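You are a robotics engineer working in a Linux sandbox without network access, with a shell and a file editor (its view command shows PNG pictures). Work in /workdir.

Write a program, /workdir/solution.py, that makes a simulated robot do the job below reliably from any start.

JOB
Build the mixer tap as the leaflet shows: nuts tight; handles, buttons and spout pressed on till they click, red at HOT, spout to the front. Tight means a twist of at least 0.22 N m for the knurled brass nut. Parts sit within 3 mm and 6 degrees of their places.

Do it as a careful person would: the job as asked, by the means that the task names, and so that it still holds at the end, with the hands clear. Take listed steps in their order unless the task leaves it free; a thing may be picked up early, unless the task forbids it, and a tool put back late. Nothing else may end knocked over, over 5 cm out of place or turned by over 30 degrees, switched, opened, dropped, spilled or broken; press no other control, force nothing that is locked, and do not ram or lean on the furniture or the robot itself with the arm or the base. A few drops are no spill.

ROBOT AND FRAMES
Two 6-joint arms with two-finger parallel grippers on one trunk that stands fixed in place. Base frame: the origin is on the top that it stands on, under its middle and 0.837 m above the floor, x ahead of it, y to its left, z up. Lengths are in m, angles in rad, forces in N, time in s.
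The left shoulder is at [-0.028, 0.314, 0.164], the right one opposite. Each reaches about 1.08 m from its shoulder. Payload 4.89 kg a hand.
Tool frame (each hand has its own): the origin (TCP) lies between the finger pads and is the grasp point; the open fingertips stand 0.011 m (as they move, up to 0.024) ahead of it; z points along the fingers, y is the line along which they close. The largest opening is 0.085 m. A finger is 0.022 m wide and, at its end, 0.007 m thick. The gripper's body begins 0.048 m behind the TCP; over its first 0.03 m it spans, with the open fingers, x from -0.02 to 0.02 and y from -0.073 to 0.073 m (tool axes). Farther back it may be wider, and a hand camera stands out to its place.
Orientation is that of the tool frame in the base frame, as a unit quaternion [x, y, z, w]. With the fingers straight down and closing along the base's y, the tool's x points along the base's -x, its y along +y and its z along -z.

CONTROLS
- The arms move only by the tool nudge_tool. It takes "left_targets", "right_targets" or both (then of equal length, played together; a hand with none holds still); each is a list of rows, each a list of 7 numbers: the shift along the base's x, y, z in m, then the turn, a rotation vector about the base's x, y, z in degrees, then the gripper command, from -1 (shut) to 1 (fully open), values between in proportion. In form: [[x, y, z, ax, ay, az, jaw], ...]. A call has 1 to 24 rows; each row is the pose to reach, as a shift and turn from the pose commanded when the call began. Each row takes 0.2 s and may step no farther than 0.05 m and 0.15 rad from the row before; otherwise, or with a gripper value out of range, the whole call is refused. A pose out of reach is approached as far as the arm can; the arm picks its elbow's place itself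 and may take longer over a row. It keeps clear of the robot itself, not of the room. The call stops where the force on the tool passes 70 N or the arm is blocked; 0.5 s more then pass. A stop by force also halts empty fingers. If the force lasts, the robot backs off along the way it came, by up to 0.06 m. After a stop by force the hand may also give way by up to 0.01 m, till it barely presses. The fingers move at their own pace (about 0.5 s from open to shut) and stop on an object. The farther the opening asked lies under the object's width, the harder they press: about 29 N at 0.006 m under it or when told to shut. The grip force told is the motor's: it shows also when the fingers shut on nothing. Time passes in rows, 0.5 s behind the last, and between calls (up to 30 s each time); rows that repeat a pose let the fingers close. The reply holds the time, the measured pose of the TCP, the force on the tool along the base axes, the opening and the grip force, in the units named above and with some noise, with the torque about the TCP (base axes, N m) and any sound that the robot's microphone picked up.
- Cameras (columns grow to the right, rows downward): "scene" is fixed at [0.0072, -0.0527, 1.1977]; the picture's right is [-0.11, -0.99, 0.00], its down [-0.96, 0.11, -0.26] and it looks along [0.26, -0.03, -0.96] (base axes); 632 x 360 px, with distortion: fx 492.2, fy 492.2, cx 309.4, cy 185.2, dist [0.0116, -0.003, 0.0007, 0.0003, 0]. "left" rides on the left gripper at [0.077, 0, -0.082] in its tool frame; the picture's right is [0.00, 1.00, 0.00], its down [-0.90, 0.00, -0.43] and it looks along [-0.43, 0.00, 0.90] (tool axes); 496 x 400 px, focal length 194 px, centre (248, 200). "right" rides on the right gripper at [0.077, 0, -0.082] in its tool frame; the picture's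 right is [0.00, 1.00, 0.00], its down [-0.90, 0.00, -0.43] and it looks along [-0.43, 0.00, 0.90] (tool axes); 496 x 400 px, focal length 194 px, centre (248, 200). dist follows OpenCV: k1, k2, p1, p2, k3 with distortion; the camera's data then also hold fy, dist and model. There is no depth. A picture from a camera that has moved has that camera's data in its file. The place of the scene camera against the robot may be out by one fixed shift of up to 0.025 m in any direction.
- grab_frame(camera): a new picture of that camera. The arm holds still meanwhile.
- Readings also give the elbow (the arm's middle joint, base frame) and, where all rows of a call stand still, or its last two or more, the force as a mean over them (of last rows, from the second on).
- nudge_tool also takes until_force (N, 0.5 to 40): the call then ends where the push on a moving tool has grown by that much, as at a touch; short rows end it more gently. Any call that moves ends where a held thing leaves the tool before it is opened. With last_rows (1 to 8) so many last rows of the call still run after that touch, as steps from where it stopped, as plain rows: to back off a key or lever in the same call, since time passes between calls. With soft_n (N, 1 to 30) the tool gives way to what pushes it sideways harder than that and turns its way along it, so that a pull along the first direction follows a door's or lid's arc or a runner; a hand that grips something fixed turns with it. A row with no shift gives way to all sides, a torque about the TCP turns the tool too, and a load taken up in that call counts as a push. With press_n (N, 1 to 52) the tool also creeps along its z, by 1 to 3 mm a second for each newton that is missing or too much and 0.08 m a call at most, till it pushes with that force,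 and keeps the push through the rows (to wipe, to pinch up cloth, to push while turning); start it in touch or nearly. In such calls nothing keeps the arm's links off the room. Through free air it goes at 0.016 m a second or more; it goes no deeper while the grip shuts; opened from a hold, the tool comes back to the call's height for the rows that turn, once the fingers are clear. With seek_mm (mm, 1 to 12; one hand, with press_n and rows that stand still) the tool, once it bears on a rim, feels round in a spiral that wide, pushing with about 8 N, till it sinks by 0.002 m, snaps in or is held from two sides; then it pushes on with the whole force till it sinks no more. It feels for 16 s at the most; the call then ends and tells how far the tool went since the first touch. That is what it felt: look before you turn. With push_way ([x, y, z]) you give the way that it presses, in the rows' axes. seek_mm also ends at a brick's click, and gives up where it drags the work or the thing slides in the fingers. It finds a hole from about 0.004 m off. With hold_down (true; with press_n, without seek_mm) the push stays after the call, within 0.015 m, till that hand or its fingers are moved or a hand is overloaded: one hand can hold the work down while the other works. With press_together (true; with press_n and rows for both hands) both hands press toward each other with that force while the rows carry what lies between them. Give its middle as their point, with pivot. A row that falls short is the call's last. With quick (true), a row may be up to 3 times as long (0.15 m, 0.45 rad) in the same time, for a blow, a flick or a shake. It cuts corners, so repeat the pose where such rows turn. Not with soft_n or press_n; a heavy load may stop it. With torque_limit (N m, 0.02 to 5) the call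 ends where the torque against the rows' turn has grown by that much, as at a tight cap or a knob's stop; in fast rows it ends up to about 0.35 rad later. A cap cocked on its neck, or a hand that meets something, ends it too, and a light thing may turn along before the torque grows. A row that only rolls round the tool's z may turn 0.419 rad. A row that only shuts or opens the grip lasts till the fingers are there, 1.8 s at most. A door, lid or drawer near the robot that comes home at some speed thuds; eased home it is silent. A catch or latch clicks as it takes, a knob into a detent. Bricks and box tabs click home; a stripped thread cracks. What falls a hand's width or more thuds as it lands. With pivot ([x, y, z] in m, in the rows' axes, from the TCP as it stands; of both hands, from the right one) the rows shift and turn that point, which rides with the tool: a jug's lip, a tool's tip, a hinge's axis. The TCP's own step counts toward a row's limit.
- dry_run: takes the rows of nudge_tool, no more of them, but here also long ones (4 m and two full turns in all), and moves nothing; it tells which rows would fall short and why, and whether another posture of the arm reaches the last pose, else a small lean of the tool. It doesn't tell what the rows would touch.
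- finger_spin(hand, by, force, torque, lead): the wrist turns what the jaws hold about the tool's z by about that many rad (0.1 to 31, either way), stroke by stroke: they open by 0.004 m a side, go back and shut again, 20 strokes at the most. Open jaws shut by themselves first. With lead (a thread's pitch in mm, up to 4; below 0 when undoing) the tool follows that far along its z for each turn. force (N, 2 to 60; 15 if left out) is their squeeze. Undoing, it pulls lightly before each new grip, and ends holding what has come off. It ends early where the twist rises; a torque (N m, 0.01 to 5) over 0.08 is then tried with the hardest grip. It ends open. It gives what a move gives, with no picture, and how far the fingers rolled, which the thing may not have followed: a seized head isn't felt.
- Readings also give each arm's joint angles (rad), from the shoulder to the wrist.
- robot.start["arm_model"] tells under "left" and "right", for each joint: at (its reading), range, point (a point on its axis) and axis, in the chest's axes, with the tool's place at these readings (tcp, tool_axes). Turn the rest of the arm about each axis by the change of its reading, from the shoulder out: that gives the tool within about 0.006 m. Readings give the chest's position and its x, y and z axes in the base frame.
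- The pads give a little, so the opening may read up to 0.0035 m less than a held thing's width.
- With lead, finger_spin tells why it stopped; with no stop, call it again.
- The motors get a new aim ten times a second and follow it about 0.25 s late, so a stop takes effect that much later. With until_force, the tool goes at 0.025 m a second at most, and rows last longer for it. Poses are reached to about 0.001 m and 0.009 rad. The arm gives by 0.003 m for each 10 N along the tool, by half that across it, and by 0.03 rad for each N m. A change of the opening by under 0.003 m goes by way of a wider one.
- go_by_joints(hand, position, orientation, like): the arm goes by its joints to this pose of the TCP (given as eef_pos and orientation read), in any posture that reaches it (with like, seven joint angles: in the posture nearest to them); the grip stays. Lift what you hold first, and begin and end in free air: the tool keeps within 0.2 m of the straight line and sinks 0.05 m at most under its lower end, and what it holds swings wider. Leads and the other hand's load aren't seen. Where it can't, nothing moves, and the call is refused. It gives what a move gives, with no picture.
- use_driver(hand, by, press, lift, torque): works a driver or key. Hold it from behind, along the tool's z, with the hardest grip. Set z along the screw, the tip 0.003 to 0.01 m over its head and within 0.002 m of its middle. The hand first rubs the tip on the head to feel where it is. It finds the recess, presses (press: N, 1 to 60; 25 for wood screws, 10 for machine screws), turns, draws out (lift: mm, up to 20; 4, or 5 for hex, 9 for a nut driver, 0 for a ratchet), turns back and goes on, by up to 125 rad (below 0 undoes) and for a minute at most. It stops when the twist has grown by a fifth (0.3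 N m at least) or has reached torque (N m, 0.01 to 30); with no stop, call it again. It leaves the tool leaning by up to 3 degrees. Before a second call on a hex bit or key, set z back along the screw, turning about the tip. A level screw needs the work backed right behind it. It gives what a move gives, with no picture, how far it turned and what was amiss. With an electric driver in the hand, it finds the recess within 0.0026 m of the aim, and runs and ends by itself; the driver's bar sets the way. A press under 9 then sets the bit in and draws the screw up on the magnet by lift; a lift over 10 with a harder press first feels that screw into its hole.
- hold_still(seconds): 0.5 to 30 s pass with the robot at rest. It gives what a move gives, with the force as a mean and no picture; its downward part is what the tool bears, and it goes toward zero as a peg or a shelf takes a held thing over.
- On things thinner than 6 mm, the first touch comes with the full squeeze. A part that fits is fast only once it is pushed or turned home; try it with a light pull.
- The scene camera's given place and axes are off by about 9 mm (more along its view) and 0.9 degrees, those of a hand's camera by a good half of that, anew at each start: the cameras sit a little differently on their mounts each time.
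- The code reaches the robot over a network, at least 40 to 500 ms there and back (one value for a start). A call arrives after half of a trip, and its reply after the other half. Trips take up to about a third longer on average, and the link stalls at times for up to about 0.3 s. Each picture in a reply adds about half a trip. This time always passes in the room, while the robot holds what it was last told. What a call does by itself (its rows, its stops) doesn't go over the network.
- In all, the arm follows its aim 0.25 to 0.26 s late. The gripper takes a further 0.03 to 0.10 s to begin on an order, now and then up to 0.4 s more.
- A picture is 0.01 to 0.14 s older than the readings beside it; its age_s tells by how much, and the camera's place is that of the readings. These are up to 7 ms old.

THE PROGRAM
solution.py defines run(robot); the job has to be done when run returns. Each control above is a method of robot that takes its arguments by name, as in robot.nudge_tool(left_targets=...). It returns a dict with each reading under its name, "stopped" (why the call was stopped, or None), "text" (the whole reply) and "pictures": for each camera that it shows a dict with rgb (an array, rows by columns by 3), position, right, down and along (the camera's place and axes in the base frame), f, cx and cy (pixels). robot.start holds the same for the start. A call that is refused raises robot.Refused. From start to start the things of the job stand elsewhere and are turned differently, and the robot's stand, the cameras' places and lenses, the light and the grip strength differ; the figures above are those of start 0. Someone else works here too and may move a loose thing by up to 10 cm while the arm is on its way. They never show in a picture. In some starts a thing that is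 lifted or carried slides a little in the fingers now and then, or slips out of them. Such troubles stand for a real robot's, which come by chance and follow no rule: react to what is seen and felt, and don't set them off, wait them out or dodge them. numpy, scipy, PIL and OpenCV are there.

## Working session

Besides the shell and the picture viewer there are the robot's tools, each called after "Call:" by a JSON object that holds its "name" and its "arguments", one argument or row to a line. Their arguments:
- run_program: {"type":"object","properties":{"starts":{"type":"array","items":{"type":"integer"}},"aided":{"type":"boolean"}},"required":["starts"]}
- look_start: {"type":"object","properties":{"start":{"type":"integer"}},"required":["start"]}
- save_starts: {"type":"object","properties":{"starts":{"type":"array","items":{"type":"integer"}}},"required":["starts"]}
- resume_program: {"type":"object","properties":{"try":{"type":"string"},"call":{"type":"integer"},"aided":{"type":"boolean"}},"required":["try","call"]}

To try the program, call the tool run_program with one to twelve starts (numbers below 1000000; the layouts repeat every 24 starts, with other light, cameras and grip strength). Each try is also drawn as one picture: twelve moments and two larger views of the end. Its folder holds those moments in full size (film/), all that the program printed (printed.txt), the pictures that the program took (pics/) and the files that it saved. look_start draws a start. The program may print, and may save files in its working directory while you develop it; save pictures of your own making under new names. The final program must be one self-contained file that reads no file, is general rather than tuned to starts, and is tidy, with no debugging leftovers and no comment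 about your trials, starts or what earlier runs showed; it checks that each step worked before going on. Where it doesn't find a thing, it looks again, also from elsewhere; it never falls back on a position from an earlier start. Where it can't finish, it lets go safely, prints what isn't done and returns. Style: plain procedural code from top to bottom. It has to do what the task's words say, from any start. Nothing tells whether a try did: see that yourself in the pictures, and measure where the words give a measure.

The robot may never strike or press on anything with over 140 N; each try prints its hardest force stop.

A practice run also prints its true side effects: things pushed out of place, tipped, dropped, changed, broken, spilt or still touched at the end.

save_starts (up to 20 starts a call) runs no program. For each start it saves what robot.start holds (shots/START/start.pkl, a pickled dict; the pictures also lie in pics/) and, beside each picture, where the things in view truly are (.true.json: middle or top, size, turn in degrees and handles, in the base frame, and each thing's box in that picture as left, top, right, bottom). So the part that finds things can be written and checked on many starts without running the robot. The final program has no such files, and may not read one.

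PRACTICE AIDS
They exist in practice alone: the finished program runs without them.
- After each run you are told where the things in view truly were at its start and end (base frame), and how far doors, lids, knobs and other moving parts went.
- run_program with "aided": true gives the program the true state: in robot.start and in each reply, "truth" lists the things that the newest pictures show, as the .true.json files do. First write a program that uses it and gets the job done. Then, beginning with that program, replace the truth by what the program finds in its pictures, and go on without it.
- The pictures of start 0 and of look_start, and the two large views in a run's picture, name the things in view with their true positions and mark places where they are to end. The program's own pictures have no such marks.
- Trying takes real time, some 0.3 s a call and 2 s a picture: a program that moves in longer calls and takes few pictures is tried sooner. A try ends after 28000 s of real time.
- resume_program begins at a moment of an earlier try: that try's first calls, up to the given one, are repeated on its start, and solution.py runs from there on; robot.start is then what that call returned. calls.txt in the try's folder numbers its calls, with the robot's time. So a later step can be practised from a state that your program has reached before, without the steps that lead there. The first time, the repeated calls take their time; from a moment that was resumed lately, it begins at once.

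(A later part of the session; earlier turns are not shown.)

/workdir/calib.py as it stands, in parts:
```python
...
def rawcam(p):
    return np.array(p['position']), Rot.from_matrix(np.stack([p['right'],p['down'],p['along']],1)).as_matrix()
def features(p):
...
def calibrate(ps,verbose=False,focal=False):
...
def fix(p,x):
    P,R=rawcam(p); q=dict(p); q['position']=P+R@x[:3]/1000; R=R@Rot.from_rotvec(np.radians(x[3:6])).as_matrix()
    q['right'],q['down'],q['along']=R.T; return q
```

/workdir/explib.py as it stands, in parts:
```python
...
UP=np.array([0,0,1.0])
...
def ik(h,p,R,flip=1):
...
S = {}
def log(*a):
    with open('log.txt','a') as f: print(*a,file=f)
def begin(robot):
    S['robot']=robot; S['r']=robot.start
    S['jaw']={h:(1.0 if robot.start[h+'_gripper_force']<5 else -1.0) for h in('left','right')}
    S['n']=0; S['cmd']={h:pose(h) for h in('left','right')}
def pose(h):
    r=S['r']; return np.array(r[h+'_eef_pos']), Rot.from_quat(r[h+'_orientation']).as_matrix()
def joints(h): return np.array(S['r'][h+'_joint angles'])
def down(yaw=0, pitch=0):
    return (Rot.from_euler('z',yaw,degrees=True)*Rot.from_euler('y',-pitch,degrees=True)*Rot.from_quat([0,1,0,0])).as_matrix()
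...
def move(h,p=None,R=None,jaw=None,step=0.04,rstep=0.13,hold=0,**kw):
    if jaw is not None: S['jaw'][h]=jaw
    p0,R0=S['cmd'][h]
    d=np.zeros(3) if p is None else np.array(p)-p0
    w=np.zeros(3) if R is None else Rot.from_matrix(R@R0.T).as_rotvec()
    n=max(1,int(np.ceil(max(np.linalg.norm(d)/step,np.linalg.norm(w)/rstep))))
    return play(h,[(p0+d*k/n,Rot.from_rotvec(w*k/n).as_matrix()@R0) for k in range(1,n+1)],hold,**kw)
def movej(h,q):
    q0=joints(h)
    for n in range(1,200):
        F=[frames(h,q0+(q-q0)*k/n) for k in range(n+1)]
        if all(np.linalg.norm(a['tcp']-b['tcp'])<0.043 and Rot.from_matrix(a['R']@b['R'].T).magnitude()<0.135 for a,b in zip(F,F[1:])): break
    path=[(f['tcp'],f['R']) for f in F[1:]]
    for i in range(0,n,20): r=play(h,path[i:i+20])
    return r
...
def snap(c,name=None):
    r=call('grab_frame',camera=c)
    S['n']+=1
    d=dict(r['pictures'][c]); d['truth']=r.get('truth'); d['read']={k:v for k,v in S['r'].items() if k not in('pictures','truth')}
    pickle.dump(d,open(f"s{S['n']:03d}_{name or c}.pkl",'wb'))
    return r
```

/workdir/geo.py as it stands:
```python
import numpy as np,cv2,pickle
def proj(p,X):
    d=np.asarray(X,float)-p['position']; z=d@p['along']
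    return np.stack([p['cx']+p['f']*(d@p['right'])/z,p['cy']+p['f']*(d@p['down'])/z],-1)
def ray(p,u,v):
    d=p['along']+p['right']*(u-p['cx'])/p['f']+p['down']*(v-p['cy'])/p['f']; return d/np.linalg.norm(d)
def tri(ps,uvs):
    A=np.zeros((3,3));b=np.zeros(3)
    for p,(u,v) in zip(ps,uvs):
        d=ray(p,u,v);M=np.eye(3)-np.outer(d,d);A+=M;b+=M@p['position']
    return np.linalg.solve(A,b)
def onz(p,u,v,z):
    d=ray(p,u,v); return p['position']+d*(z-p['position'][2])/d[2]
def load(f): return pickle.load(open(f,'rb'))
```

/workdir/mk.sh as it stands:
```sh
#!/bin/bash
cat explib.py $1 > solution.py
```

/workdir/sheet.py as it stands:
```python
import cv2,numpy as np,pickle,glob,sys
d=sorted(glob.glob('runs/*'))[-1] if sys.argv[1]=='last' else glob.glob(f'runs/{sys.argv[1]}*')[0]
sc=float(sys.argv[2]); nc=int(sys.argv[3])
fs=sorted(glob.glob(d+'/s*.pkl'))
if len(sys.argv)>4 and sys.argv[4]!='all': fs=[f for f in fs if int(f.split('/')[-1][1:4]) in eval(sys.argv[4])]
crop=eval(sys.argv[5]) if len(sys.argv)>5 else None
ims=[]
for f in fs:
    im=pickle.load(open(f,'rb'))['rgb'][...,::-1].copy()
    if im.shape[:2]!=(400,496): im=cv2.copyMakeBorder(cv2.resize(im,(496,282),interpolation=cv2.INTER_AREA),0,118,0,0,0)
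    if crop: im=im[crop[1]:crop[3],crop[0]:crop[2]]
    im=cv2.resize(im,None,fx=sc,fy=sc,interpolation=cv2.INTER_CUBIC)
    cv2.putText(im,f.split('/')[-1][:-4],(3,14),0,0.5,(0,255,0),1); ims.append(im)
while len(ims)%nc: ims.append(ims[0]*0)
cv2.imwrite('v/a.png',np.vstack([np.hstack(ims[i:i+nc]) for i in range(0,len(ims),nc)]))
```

Call:
{"name": "run_program", "arguments": {
  "starts": [0,2],
  "aided": true
}}

```text
start 0: the program ran to its end; ended at 58 s after 36 calls; force stops 0; side effects: none; picture: runs/009_start0/film.png
truly, at the start (base frame, m): mixer body middle [0.263, -0.043, 0.028], turned 22.0 degrees; orange seal middle [0.247, -0.285, 0.022], turned -90.0 degrees; orange seal middle [0.247, -0.345, 0.022], turned -90.0 degrees; orange seal middle [0.247, -0.405, 0.022], turned -90.0 degrees; valve cartridge middle [0.498, -0.222, 0.026], turned -35.0 degrees; bell cover middle [0.216, -0.222, 0.017], turned 90.0 degrees; valve cartridge middle [0.497, -0.554, 0.026], turned -127.0 degrees; bell cover middle [0.474, -0.154, 0.017], turned 55.0 degrees; riser pipe middle [0.442, -0.38, 0.061], turned -90.0 degrees; coil spring middle [0.512, -0.439, 0.03], turned -122.0 degrees; black collar middle [0.188, -0.553, 0.005], turned 112.0 degrees; knurled brass nut middle [0.437, -0.073, 0.007], turned 94.0 degrees; knurled brass nut middle [0.295, -0.439, 0.017], turned 117.0 degrees; knurled brass nut middle [0.189, -0.38, 0.007], turned -123.0 degrees; cross handle middle [0.377, -0.441, 0.025], turned -90.0 degrees; cross handle middle [0.371, -0.535, 0.025], turned -73.0 degrees
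truly, at the end (base frame, m): mixer body middle [0.263, -0.043, 0.028], turned 22.0 degrees; valve cartridge middle [0.498, -0.222, 0.026], turned -35.0 degrees; bell cover middle [0.216, -0.222, 0.017], turned 90.0 degrees; valve cartridge middle [0.497, -0.554, 0.026], turned -127.0 degrees; bell cover middle [0.474, -0.154, 0.017], turned 55.0 degrees; riser pipe middle [0.442, -0.38, 0.061], turned -90.0 degrees; coil spring middle [0.512, -0.439, 0.03], turned -122.0 degrees; black collar middle [0.188, -0.553, 0.005], turned 112.0 degrees; knurled brass nut middle [0.437, -0.073, 0.007], turned 94.0 degrees; knurled brass nut middle [0.295, -0.439, 0.017], turned 117.0 degrees; cross handle middle [0.377, -0.441, 0.025], turned -90.0 degrees; red button middle [0.247, -0.465, 0.024], turned -90.0 degrees; cross handle middle [0.371, -0.535, 0.025], turned -73.0 degrees; blue button middle [0.247, -0.525, 0.024], turned -90.0 degrees; swan neck middle [0.442, -0.484, 0.072], turned 0.0 degrees; cleaner spray head middle [0.092, -0.779, 0.116], turned -20.0 degrees

start 2: the program ran to its end; ended at 65 s after 36 calls; force stops 0; side effects: none; picture: runs/009_start2/film.png
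truly, at the start (base frame, m): mixer body middle [0.421, -0.139, 0.028], turned 76.0 degrees; orange seal middle [0.232, -0.343, 0.022], turned -87.0 degrees; orange seal middle [0.235, -0.403, 0.022], turned -87.0 degrees; orange seal middle [0.238, -0.463, 0.022], turned -87.0 degrees; valve cartridge middle [0.215, -0.261, 0.026], turned -130.0 degrees; bell cover middle [0.299, -0.342, 0.027], turned -16.0 degrees; valve cartridge middle [0.514, -0.586, 0.026], turned -26.0 degrees; bell cover middle [0.366, -0.415, 0.027], turned -87.0 degrees; riser pipe middle [0.432, -0.427, 0.061], turned -87.0 degrees; coil spring middle [0.282, -0.573, 0.04], turned 15.0 degrees; black collar middle [0.513, -0.339, 0.005], turned 45.0 degrees; knurled brass nut middle [0.505, -0.394, 0.007], turned -96.0 degrees; knurled brass nut middle [0.205, -0.636, 0.007], turned -154.0 degrees; knurled brass nut middle [0.304, -0.463, 0.017], turned -87.0 degrees; cross handle middle [0.37, -0.491, 0.025], turned -87.0 degrees; red button middle [0.242, -0.522, 0.024], turned -87.0 degrees
truly, at the end (base frame, m): mixer body middle [0.421, -0.139, 0.028], turned 76.0 degrees; orange seal middle [0.232, -0.343, 0.022], turned -87.0 degrees; orange seal middle [0.238, -0.463, 0.022], turned -87.0 degrees; valve cartridge middle [0.215, -0.261, 0.026], turned -130.0 degrees; bell cover middle [0.299, -0.342, 0.027], turned -16.0 degrees; valve cartridge middle [0.514, -0.586, 0.026], turned -26.0 degrees; bell cover middle [0.366, -0.415, 0.027], turned -87.0 degrees; riser pipe middle [0.432, -0.427, 0.061], turned -87.0 degrees; coil spring middle [0.282, -0.573, 0.04], turned 15.0 degrees; black collar middle [0.513, -0.339, 0.005], turned 45.0 degrees; knurled brass nut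 middle [0.505, -0.394, 0.007], turned -96.0 degrees; knurled brass nut middle [0.205, -0.636, 0.007], turned -154.0 degrees; knurled brass nut middle [0.304, -0.463, 0.017], turned -87.0 degrees; cross handle middle [0.37, -0.491, 0.025], turned -87.0 degrees; red button middle [0.242, -0.522, 0.024], turned -87.0 degrees; cross handle middle [0.375, -0.57, 0.025], turned -87.0 degrees
truly, parts that move: tap nozzle turns from 0 (shut) to 28 (open) degrees: -0 at the start, -0 to -0 on the way, -0 at the end
```

```bash
cd /workdir; cat runs/009*/log.txt; python3 - <<'E'
from calib import *
from geo import *
import glob,time
np.set_printoptions(suppress=True,linewidth=200)
for s in [0,2]:
  for h in 'LR':
    ps=[load(f) for f in sorted(glob.glob(f'runs/009_start{s}/s*cal{h}.pkl'))]
    t=time.time();calibrate(ps,True);print(time.time()-t);calibrate(ps,True,True);calibrate(ps[::2],True);calibrate(ps[1::2],True)
E
python3 sheet.py 009_start2 0.8 4
```

```text
1643 1167 med 0.12 [ 4.65 -0.57 -7.24  0.17  0.05  0.05] sd [0.09 0.13 0.09 0.02 0.01 0.01] granite 462 0.63
1.475200891494751
1643 1169 med 0.12 [ 4.66 -0.82 -8.23  0.13  0.05  0.05 -0.33] sd [0.09 0.15 0.34 0.03 0.01 0.01 0.11] granite 465 0.54
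259 182 med 0.14 [ 4.42 -1.07 -6.88  0.11  0.06  0.07] sd [0.27 0.64 0.62 0.09 0.05 0.04] granite 96 -0.12
272 151 med 0.14 [ 5.43 -2.15 -6.1   0.02 -0.13  0.39] sd [0.29 0.55 0.48 0.06 0.05 0.11] granite 24 0.07
1917 1385 med 0.12 [ 1.99 -6.45  6.23  0.09 -0.39 -0.23] sd [0.08 0.11 0.09 0.02 0.01 0.01] granite 542 0.08
1.3471577167510986
1917 1388 med 0.12 [ 2.   -6.68  5.48  0.05 -0.39 -0.23 -0.26] sd [0.08 0.15 0.31 0.03 0.01 0.01 0.11] granite 541 0.02
284 214 med 0.11 [ 1.9  -5.47  5.89  0.23 -0.38 -0.19] sd [0.26 0.98 0.8  0.11 0.04 0.06] granite 114 1.36
352 219 med 0.13 [ 1.68 -7.6   7.01 -0.04 -0.24 -0.58] sd [0.21 0.49 0.41 0.06 0.06 0.17] granite 22 -0.98
2106 1570 med 0.13 [ -2.82  -0.62 -14.87  -0.25   0.27   0.32] sd [0.1  0.12 0.09 0.02 0.01 0.01] granite 538 0.9
1.6528232097625732
2106 1573 med 0.12 [ -2.89  -1.4  -17.96  -0.39   0.28   0.32  -0.97] sd [0.09 0.14 0.37 0.02 0.01 0.01 0.11] granite 538 0.89
325 238 med 0.10 [ -2.16   0.55 -15.67  -0.2    0.16   0.41] sd [0.21 0.38 0.51 0.06 0.04 0.03] granite 124 3.23
437 276 med 0.12 [ -2.81  -0.81 -14.2   -0.26   0.29   0.35] sd [0.21 0.32 0.35 0.03 0.04 0.08] granite 28 0.99
1985 1398 med 0.10 [ 2.06 -4.57 14.12 -0.29  0.04  0.17] sd [0.06 0.09 0.06 0.02 0.01 0.01] granite 554 0.78
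1.902679681777954
1985 1402 med 0.09 [ 2.06 -4.95 12.76 -0.36  0.04  0.17 -0.45] sd [0.06 0.08 0.17 0.01 0.01 0.01 0.06] granite 555 0.79
345 266 med 0.09 [ 1.97 -4.77 12.86 -0.51  0.06  0.11] sd [0.2  0.36 0.24 0.07 0.03 0.02] granite 130 2.88
305 169 med 0.12 [ 1.67 -4.75 14.28 -0.31  0.02  0.32] sd [0.23 0.41 0.43 0.05 0.06 0.13] granite 21 0.21cat: 'runs/009*/log.txt': No such file or directory
```

View /workdir/v/a.png

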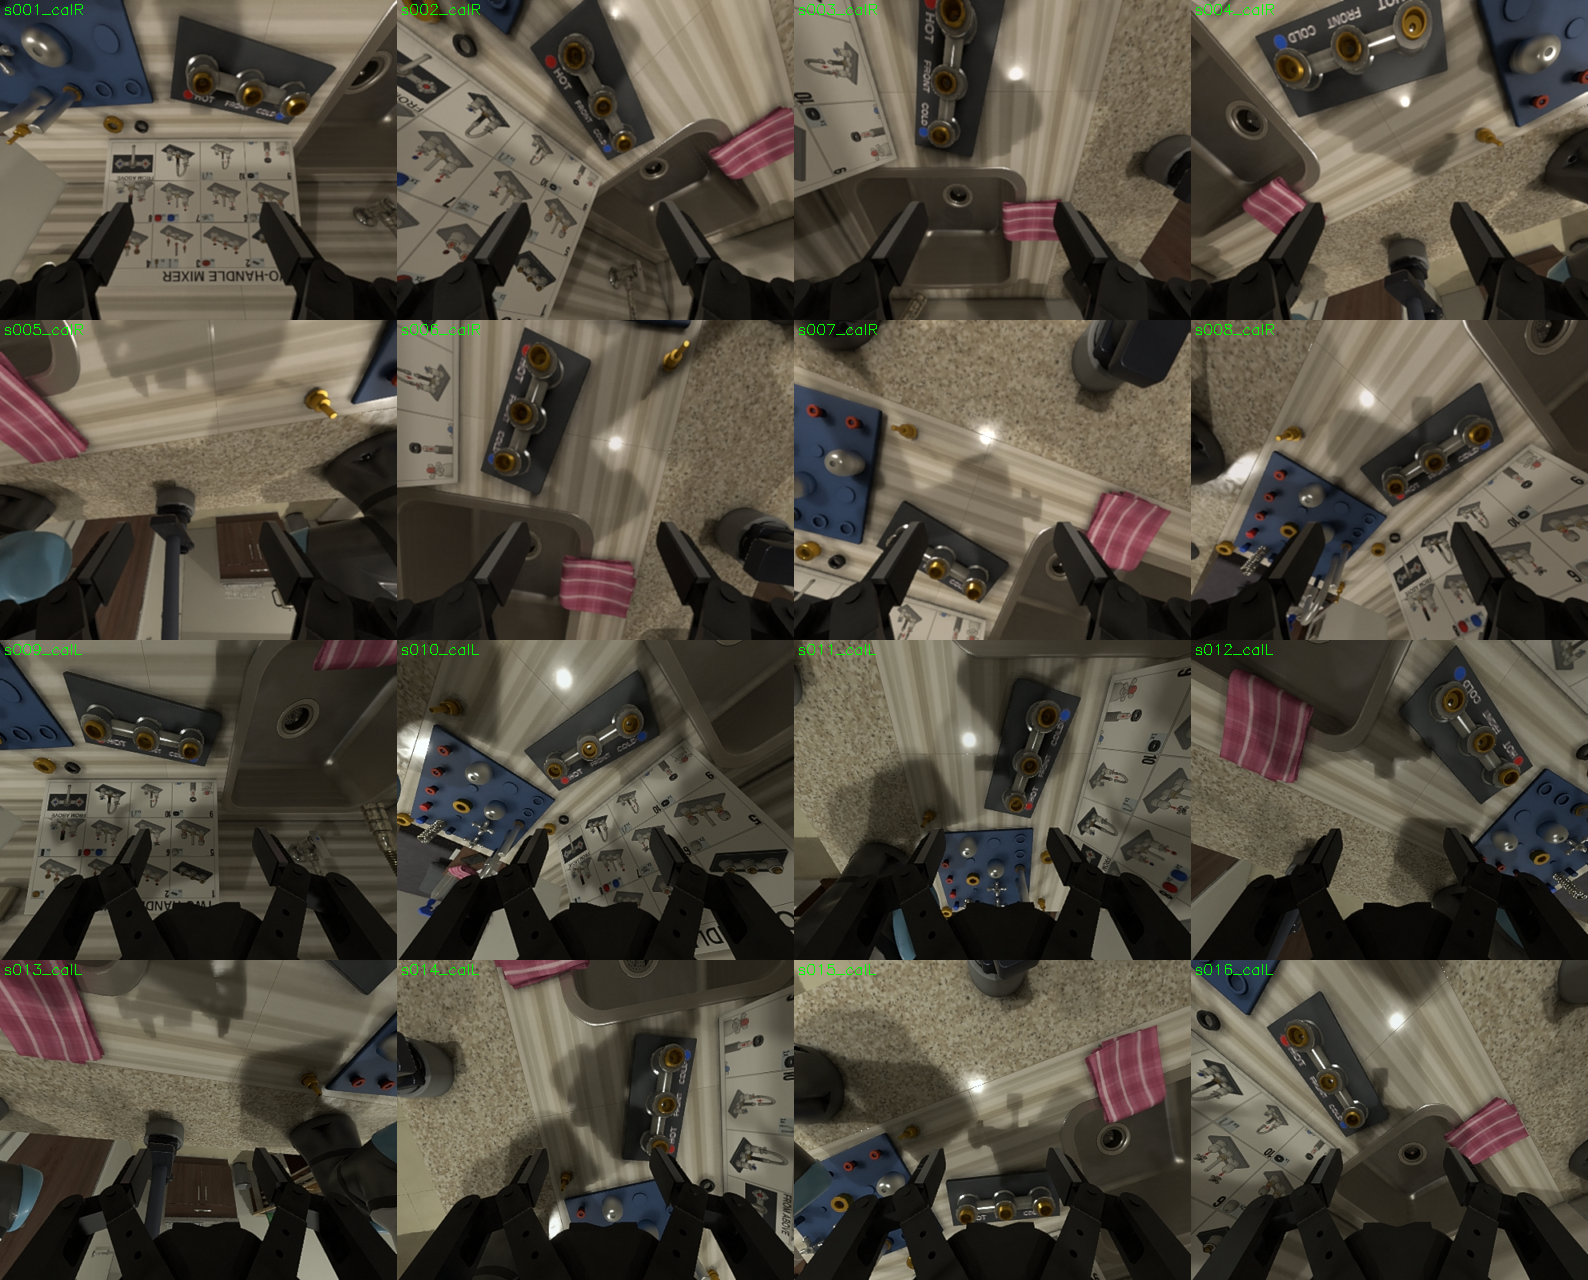

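```bash
cd /workdir; cat > e1.py <<'E'
def campose(target,yaw,pitch,dist,ang):
    # camera at dist from target, target seen 'ang' degrees from the vertical
    R=down(yaw,pitch); u=np.array([np.cos(np.radians(yaw)),np.sin(np.radians(yaw)),0])
    c=np.array(target)-dist*(u*np.sin(np.radians(ang))-UP*np.cos(np.radians(ang)))
    return c-R@np.array([0.077,0,-0.082]),R
def look(h,name,*a):
    p,R=campose(*a); p0=S['cmd'][h][0]
    move(h,[p0[0],p0[1],0.2]); move(h,[p[0],p[1],0.2],R); r=move(h,p,R,hold=2,step=0.025); snap(h,name); log(name,p,r['stopped'],pose(h)[0])
def run(robot):
    begin(robot)
    p,R=pose('right'); move('right',[p[0],p[1],0.36])
    q=joints('right'); q[0]=np.radians(-165); q[6]=0; movej('right',q)
    look('left','socket',[0.263,-0.03,0.056],-68,10,0.11,15)
    look('left','socketside',[0.263,-0.03,0.04],-68,45,0.10,60)
    look('left','cart',[0.498,-0.222,0.026],-20,45,0.08,60)
    look('left','bell',[0.216,-0.222,0.017],-160,45,0.085,55)
    look('left','nut',[0.437,-0.073,0.01],0,40,0.08,45)
    look('left','seal',[0.247,-0.285,0.022],-90,40,0.07,50)
    look('left','button',[0.247,-0.465,0.024],-90,40,0.09,50)
    look('left','handle',[0.377,-0.441,0.03],-90,40,0.08,52)
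    look('left','riser',[0.442,-0.38,0.06],-20,55,0.15,72)
    p0=S['cmd']['left'][0]; move('left',[p0[0],p0[1],0.25]); move('left',[0.3,0.2,0.25],down(0,0))
    movej('right',ik('right',[0.40,-0.55,0.3],down(0,0)))
    look('right','spout',[0.442,-0.484,0.08],0,30,0.17,55)
    look('right','handletop',[0.377,-0.441,0.03],0,0,0.115,0)
    look('right','spring',[0.512,-0.439,0.03],90,0,0.2,25)
E
./mk.sh e1.py
```

```text
(no output)
```

Call:
{"name": "run_program", "arguments": {
  "starts": [0]
}}

```text
start 0: the program ran to its end; ended at 92 s after 55 calls; force stops 0; side effects: none; picture: runs/010_start0/film.png
truly, at the start (base frame, m): mixer body middle [0.263, -0.043, 0.028], turned 22.0 degrees; orange seal middle [0.247, -0.285, 0.022], turned -90.0 degrees; orange seal middle [0.247, -0.345, 0.022], turned -90.0 degrees; orange seal middle [0.247, -0.405, 0.022], turned -90.0 degrees; valve cartridge middle [0.498, -0.222, 0.026], turned -35.0 degrees; bell cover middle [0.216, -0.222, 0.017], turned 90.0 degrees; valve cartridge middle [0.497, -0.554, 0.026], turned -127.0 degrees; bell cover middle [0.474, -0.154, 0.017], turned 55.0 degrees; riser pipe middle [0.442, -0.38, 0.061], turned -90.0 degrees; coil spring middle [0.512, -0.439, 0.03], turned -122.0 degrees; black collar middle [0.188, -0.553, 0.005], turned 112.0 degrees; knurled brass nut middle [0.437, -0.073, 0.007], turned 94.0 degrees; knurled brass nut middle [0.295, -0.439, 0.017], turned 117.0 degrees; knurled brass nut middle [0.189, -0.38, 0.007], turned -123.0 degrees; cross handle middle [0.377, -0.441, 0.025], turned -90.0 degrees; cross handle middle [0.371, -0.535, 0.025], turned -73.0 degrees
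truly, at the end (base frame, m): mixer body middle [0.263, -0.043, 0.028], turned 22.0 degrees; orange seal middle [0.247, -0.285, 0.022], turned -90.0 degrees; orange seal middle [0.247, -0.345, 0.022], turned -90.0 degrees; orange seal middle [0.247, -0.405, 0.022], turned -90.0 degrees; valve cartridge middle [0.498, -0.222, 0.026], turned -35.0 degrees; bell cover middle [0.216, -0.222, 0.017], turned 90.0 degrees; valve cartridge middle [0.497, -0.554, 0.026], turned -127.0 degrees; bell cover middle [0.474, -0.154, 0.017], turned 55.0 degrees; riser pipe middle [0.443, -0.381, 0.061], turned -91.0 degrees; coil spring middle [0.512, -0.439, 0.03], turned -122.0 degrees; knurled brass nut middle [0.437, -0.073, 0.007], turned 94.0 degrees; knurled brass nut middle [0.295, -0.439, 0.017], turned 117.0 degrees; knurled brass nut middle [0.189, -0.38, 0.007], turned -123.0 degrees; cross handle middle [0.377, -0.441, 0.025], turned -90.0 degrees; cross handle middle [0.371, -0.535, 0.025], turned -73.0 degrees; swan neck middle [0.439, -0.485, 0.072], turned -4.0 degrees
```

```bash
cd /workdir; cat runs/010*/log.txt; python3 sheet.py last 1.6 4 all "(98,20,398,280)"
```

```text
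socket [ 0.2861 -0.0871  0.0949] None [ 0.2857 -0.0872  0.0947]
socketside [ 0.2727 -0.0539  0.0865] None [ 0.273  -0.0539  0.0864]
cart [ 0.5385 -0.2368  0.0625] None [ 0.5385 -0.2376  0.0641]
bell [ 0.1758 -0.2366  0.0622] None [ 0.1763 -0.2346  0.0627]
nut [ 0.4921 -0.073   0.0532] None [ 0.4938 -0.0718  0.0538]
seal [ 0.247  -0.3431  0.0537] None [ 0.2467 -0.3428  0.0551]
button [ 0.247  -0.5078  0.0685] None [ 0.2469 -0.5072  0.0694]
handle [ 0.377  -0.4897  0.0659] None [ 0.3795 -0.4902  0.1003]
riser [ 0.4126 -0.3693  0.1224] None [ 0.4135 -0.3681  0.1241]
spout [ 0.4104 -0.484   0.145 ] None [ 0.4108 -0.4839  0.1453]
handletop [ 0.454 -0.441  0.063] None [ 0.4549 -0.4404  0.0635]
spring [ 0.512  -0.4465  0.1293] None [ 0.5133 -0.4465  0.1302]
```

View /workdir/v/a.png

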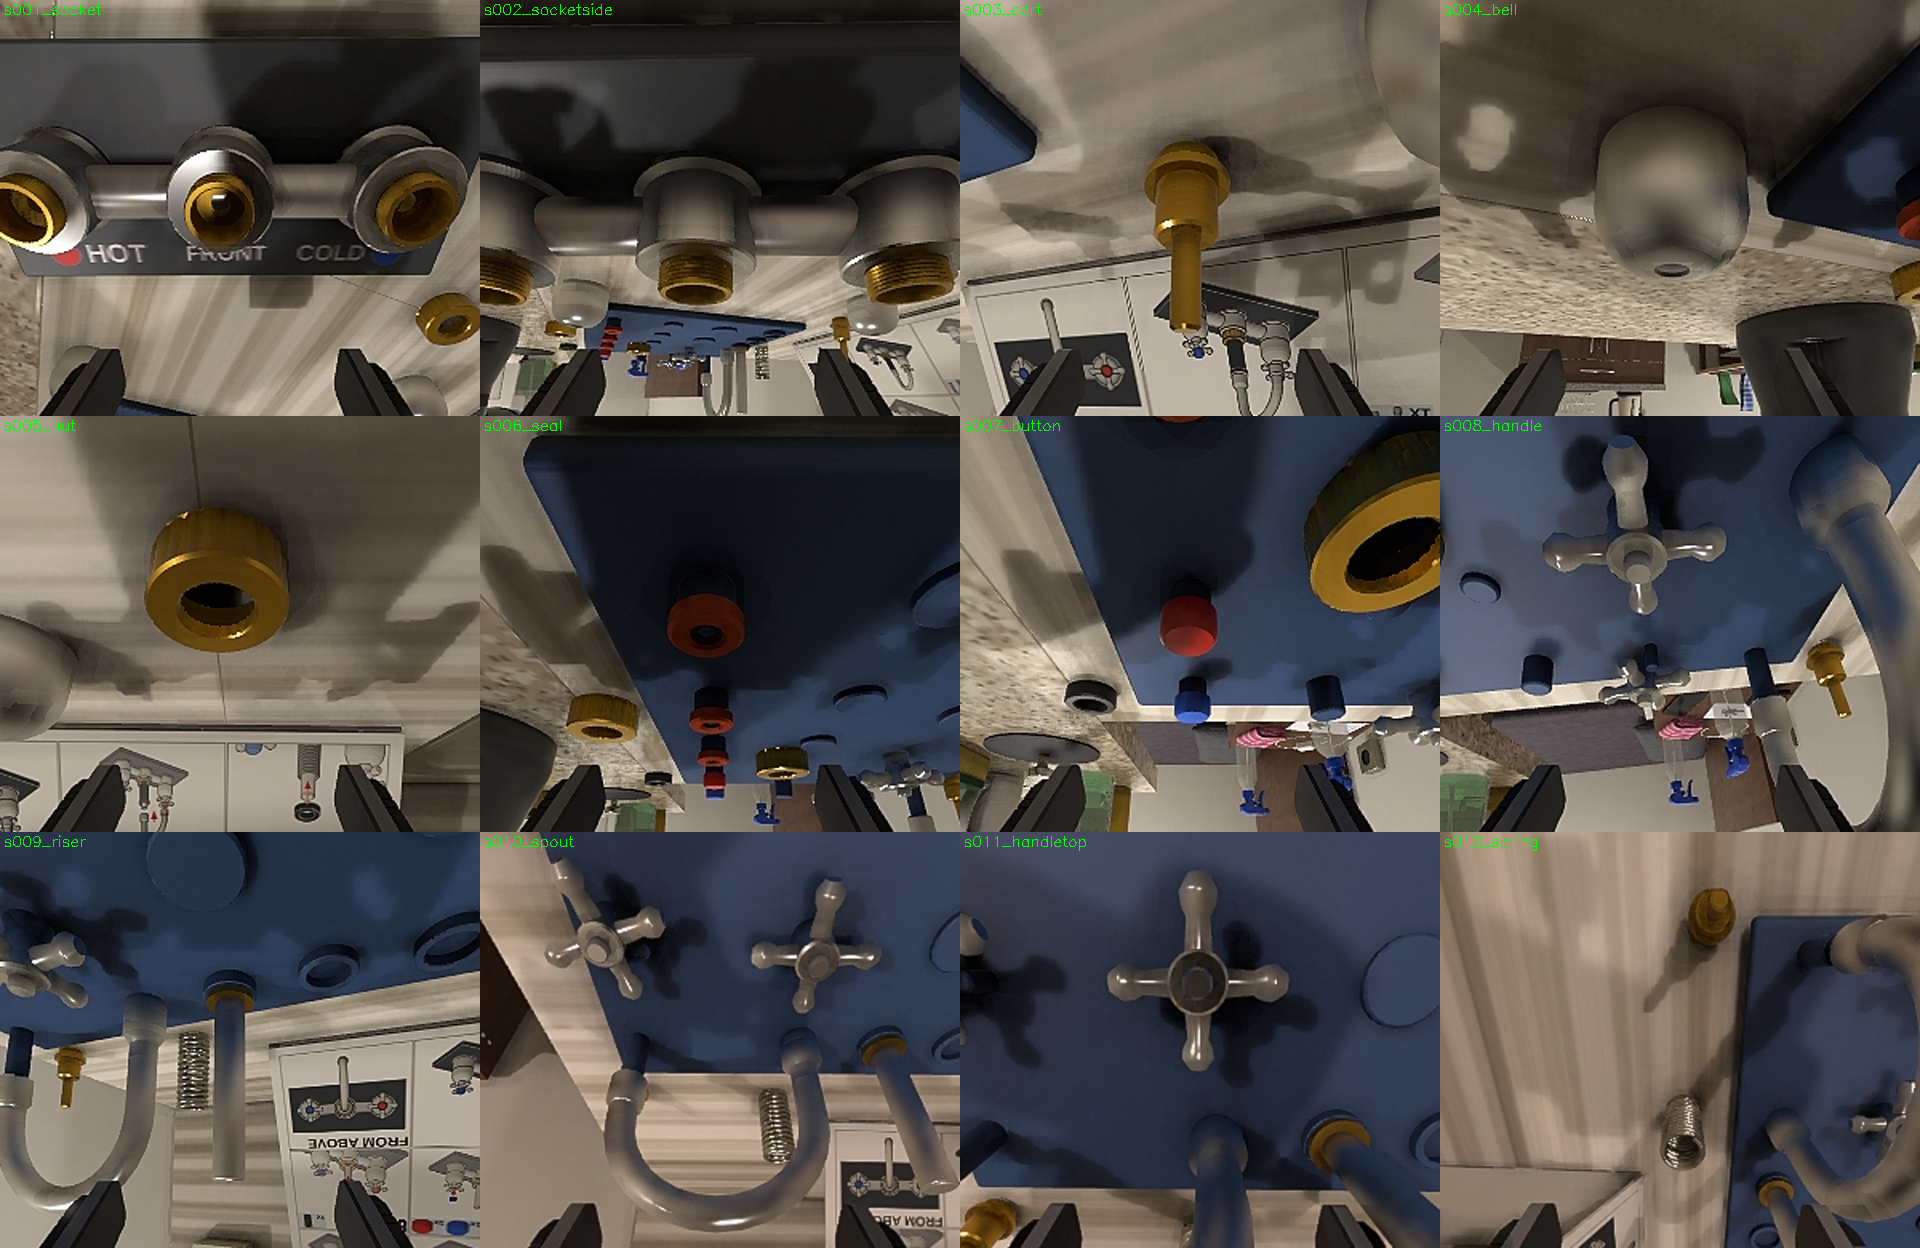

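```bash
cd /workdir; cat > rect.py <<'E'
from geo import *
from calib import fix
XR=np.array([4.65,-0.57,-7.24,0.17,0.05,0.05]); XL=np.array([1.99,-6.45,6.23,0.09,-0.39,-0.23])
def side(p,c,half,z0,z1,s,u=None):
    d=np.array([c[0],c[1],0])-p['position']; d[2]=0; d/=np.linalg.norm(d); r=np.array([d[1],-d[0],0]) if u is None else np.array(u)
    a=np.arange(-half,half,1/s); z=np.arange(z1,z0,-1/s)
    X=np.array([c[0],c[1],0])+a[None,:,None]*r/1000+z[:,None,None]*np.array([0,0,1])/1000
    uv=proj(p,X).astype(np.float32); im=cv2.remap(p['rgb'][...,::-1].copy(),uv[...,0],uv[...,1],cv2.INTER_CUBIC)
    im=(255*(im/255.)**0.7).astype(np.uint8); o=im.copy(); st=5 if s>7 else 10
    for k in range(-200,200,st):
        cv2.line(o,(int((k+half)*s),0),(int((k+half)*s),9999),(0,255,0) if k else (0,0,255),1); cv2.line(o,(0,int((z1-k)*s)),(9999,int((z1-k)*s)),(0,255,0),1)
    im=cv2.addWeighted(im,0.75,o,0.25,0)
    for k in range(-200,200,st): cv2.putText(im,str(k),(0,int((z1-k)*s)+4),0,0.4,(0,255,255),1)
    return im
def cat(ims):
    H=max(i.shape[0] for i in ims); return np.hstack([cv2.copyMakeBorder(i,0,H-i.shape[0],0,4,0) for i in ims])
E
python3 - <<'E'
from rect import *
import glob
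L=lambda n,x=XL: fix(load(glob.glob(f'runs/010_start0/s{n:03d}*')[0]),x)
a=cat([side(L(3),(0.498,-0.222),20,-10,58,9),side(L(4),(0.216,-0.222),28,-18,50,9),side(L(5),(0.437,-0.073),22,-18,40,9),side(L(6),(0.247,-0.285),15,0,40,9),side(L(7),(0.247,-0.465),15,0,40,9)])
f=lambda x,y:(98+(x%480)/1.6,20+(y%416)/1.6)
c=tri([L(1),L(2)],[f(219,213),f(696,291)]);print(c, onz(L(1),*f(418,213),c[2]), onz(L(1),*f(26,212),c[2]))
b=cat([side(L(2),c,30,-10,70,8),side(L(9),(0.442,-0.38),20,0,125,5),side(L(10,XR),(0.442,-0.484),75,0,145,4.4,u=[0,1,0]),side(L(8),(0.377,-0.441),35,0,70,8)])
W=max(a.shape[1],b.shape[1]);cv2.imwrite('v/a.png',np.vstack([cv2.copyMakeBorder(i,0,4,0,W-i.shape[1],0) for i in (a,b)]))
E
```

```text
[ 0.26079081 -0.04288943  0.049796  ] [ 0.32435541 -0.01664768  0.049796  ] [ 0.19749435 -0.06856171  0.049796  ]
```

View /workdir/v/a.png

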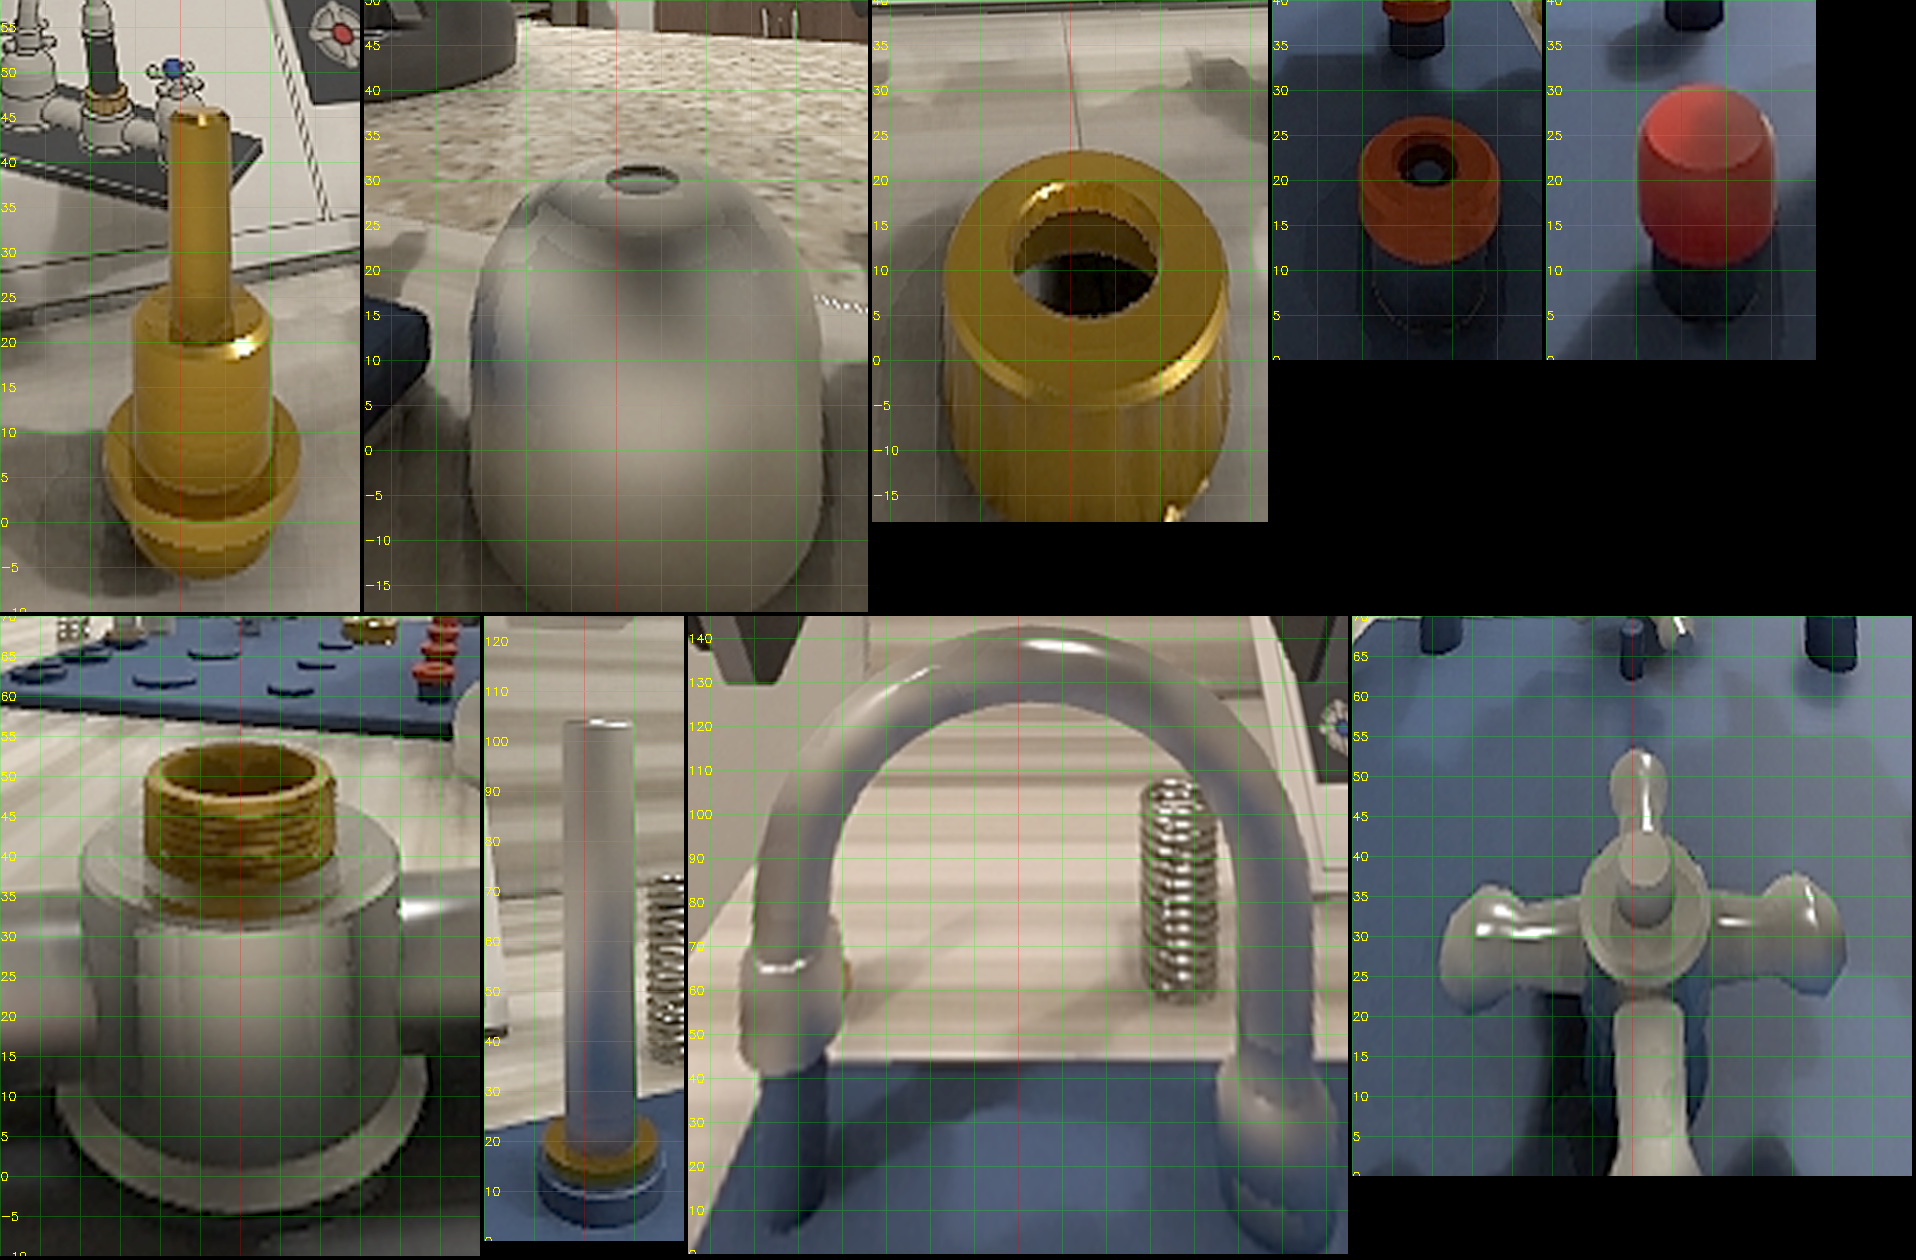

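```bash
cd /workdir; python3 - <<'E'
from calib import *
from geo import *
import glob
np.set_printoptions(suppress=True,linewidth=200)
ims=[cv2.imread(f'runs/{r}_start0/pics/000_left.png')[200:330,130:370] for r in ['003','004','007','009','010']]
for r in ['003','004','007','009','010']:
    im=cv2.imread(f'runs/{r}_start0/pics/000_left.png'); m=(im.max(2)<45)[:, 140:200]; print(r,[int(np.argmax(m[215:,c]))+215 for c in range(10,45,5)], open(f'runs/{r}_start0/pics/000_left.json').read()[:60])
ps=[load(f) for f in sorted(glob.glob(f'runs/010_start0/s*.pkl'))]
calibrate(ps[:9],True)
ps=[load(f) for f in sorted(glob.glob(f'runs/007_start0/s*left.pkl'))]
calibrate(ps,True)
ps=[load(f) for f in sorted(glob.glob(f'runs/004_start0/s*left.pkl')+glob.glob(f'runs/003_start0/s*left.pkl'))]
calibrate(ps,True)
E
```

```text
003 [247, 257, 249, 241, 238, 253, 332] {"position": [0.3882, -0.0914, 0.3909], "right": [0.0, 1.0, 
004 [247, 257, 249, 241, 238, 253, 332] {"position": [0.3882, -0.0914, 0.3909], "right": [0.0, 1.0, 
007 [247, 257, 249, 241, 238, 253, 332] {"position": [0.3882, -0.0914, 0.3909], "right": [0.0, 1.0, 
009 [247, 257, 249, 241, 238, 253, 332] {"position": [0.3882, -0.0914, 0.3909], "right": [0.0, 1.0, 
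010 [247, 257, 249, 241, 238, 253, 332] {"position": [0.3882, -0.0914, 0.3909], "right": [0.0, 1.0, 
395 29 med 0.18 [  4.68 -11.85  -2.1    0.1    0.33  -0.14] sd [1.65 1.02 0.52 0.09 0.49 0.1 ] granite 0 None
957 710 med 0.08 [ 3.85 -3.95  0.91  0.23  0.04  0.18] sd [0.14 2.65 5.57 0.02 0.02 0.01] granite 314 -8.57
10981 7168 med 0.12 [-15.61   1.74  -8.25   0.15   0.07   0.05] sd [1.81 0.35 0.08 0.01 0.01 0.  ] granite 0 None
```

```bash
cd /workdir; python3 - <<'E'
from geo import *
import glob
ims=[cv2.imread('runs/009_start0/pics/000_left.png')[200:400,100:400]]
for r,n in [('003',1),('004',1),('007',5),('009',9),('010',1)]:
    ims.append(load(glob.glob(f'runs/{r}_start0/s{n:03d}*')[0])['rgb'][200:400,100:400,::-1].copy())
for im in ims:
    cv2.line(im,(148,0),(148,200),(0,255,0),1);cv2.line(im,(0,36),(300,36),(0,255,0),1)
cv2.imwrite('v/a.png',np.vstack([np.hstack(ims[:3]),np.hstack(ims[3:])]))
E
```

```text
(no output)
```

View /workdir/v/a.png

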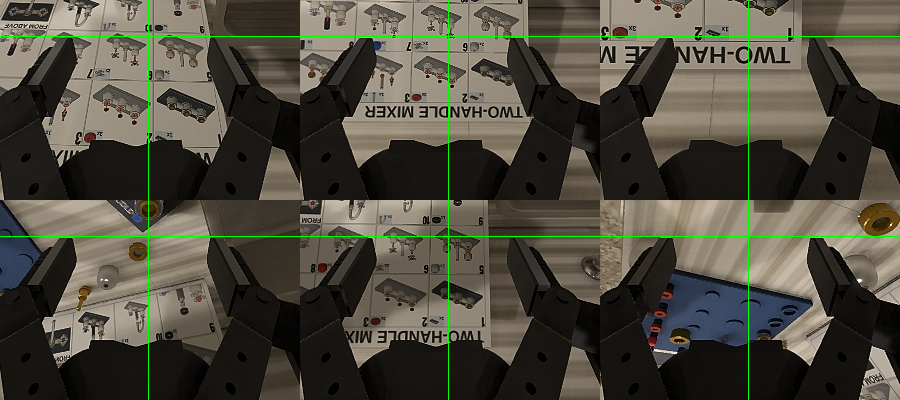

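```bash
cd /workdir; sed -i 's/^XR=/XQ=/; s/; XL=/; XR=/; s/^XQ=/XL=/' rect.py; python3 - <<'E'
from rect import *
import glob
L=lambda n,x=XL: fix(load(glob.glob(f'runs/010_start0/s{n:03d}*')[0]),x)
a=cat([side(L(3),(0.498,-0.222),20,-10,58,9),side(L(4),(0.216,-0.222),28,-18,50,9),side(L(5),(0.437,-0.073),22,-18,40,9),side(L(6),(0.247,-0.285),15,0,40,9),side(L(7),(0.247,-0.465),15,0,40,9)])
f=lambda x,y:(98+(x%480)/1.6,20+(y%416)/1.6)
c=tri([L(1),L(2)],[f(219,213),f(696,291)]);print(c, onz(L(1),*f(418,213),c[2]), onz(L(1),*f(26,212),c[2]))
b=cat([side(L(2),c,30,-10,70,8),side(L(9),(0.442,-0.38),20,0,125,5),side(L(10,XR),(0.442,-0.484),75,0,145,4.4,u=[0,1,0]),side(L(8),(0.377,-0.441),35,0,70,8)])
W=max(a.shape[1],b.shape[1]);cv2.imwrite('v/a.png',np.vstack([cv2.copyMakeBorder(i,0,4,0,W-i.shape[1],0) for i in (a,b)]))
E
```

```text
[ 0.26340865 -0.04185053  0.0559106 ] [ 0.33269833 -0.013523    0.0559106 ] [ 0.19577262 -0.06905268  0.0559106 ]
```

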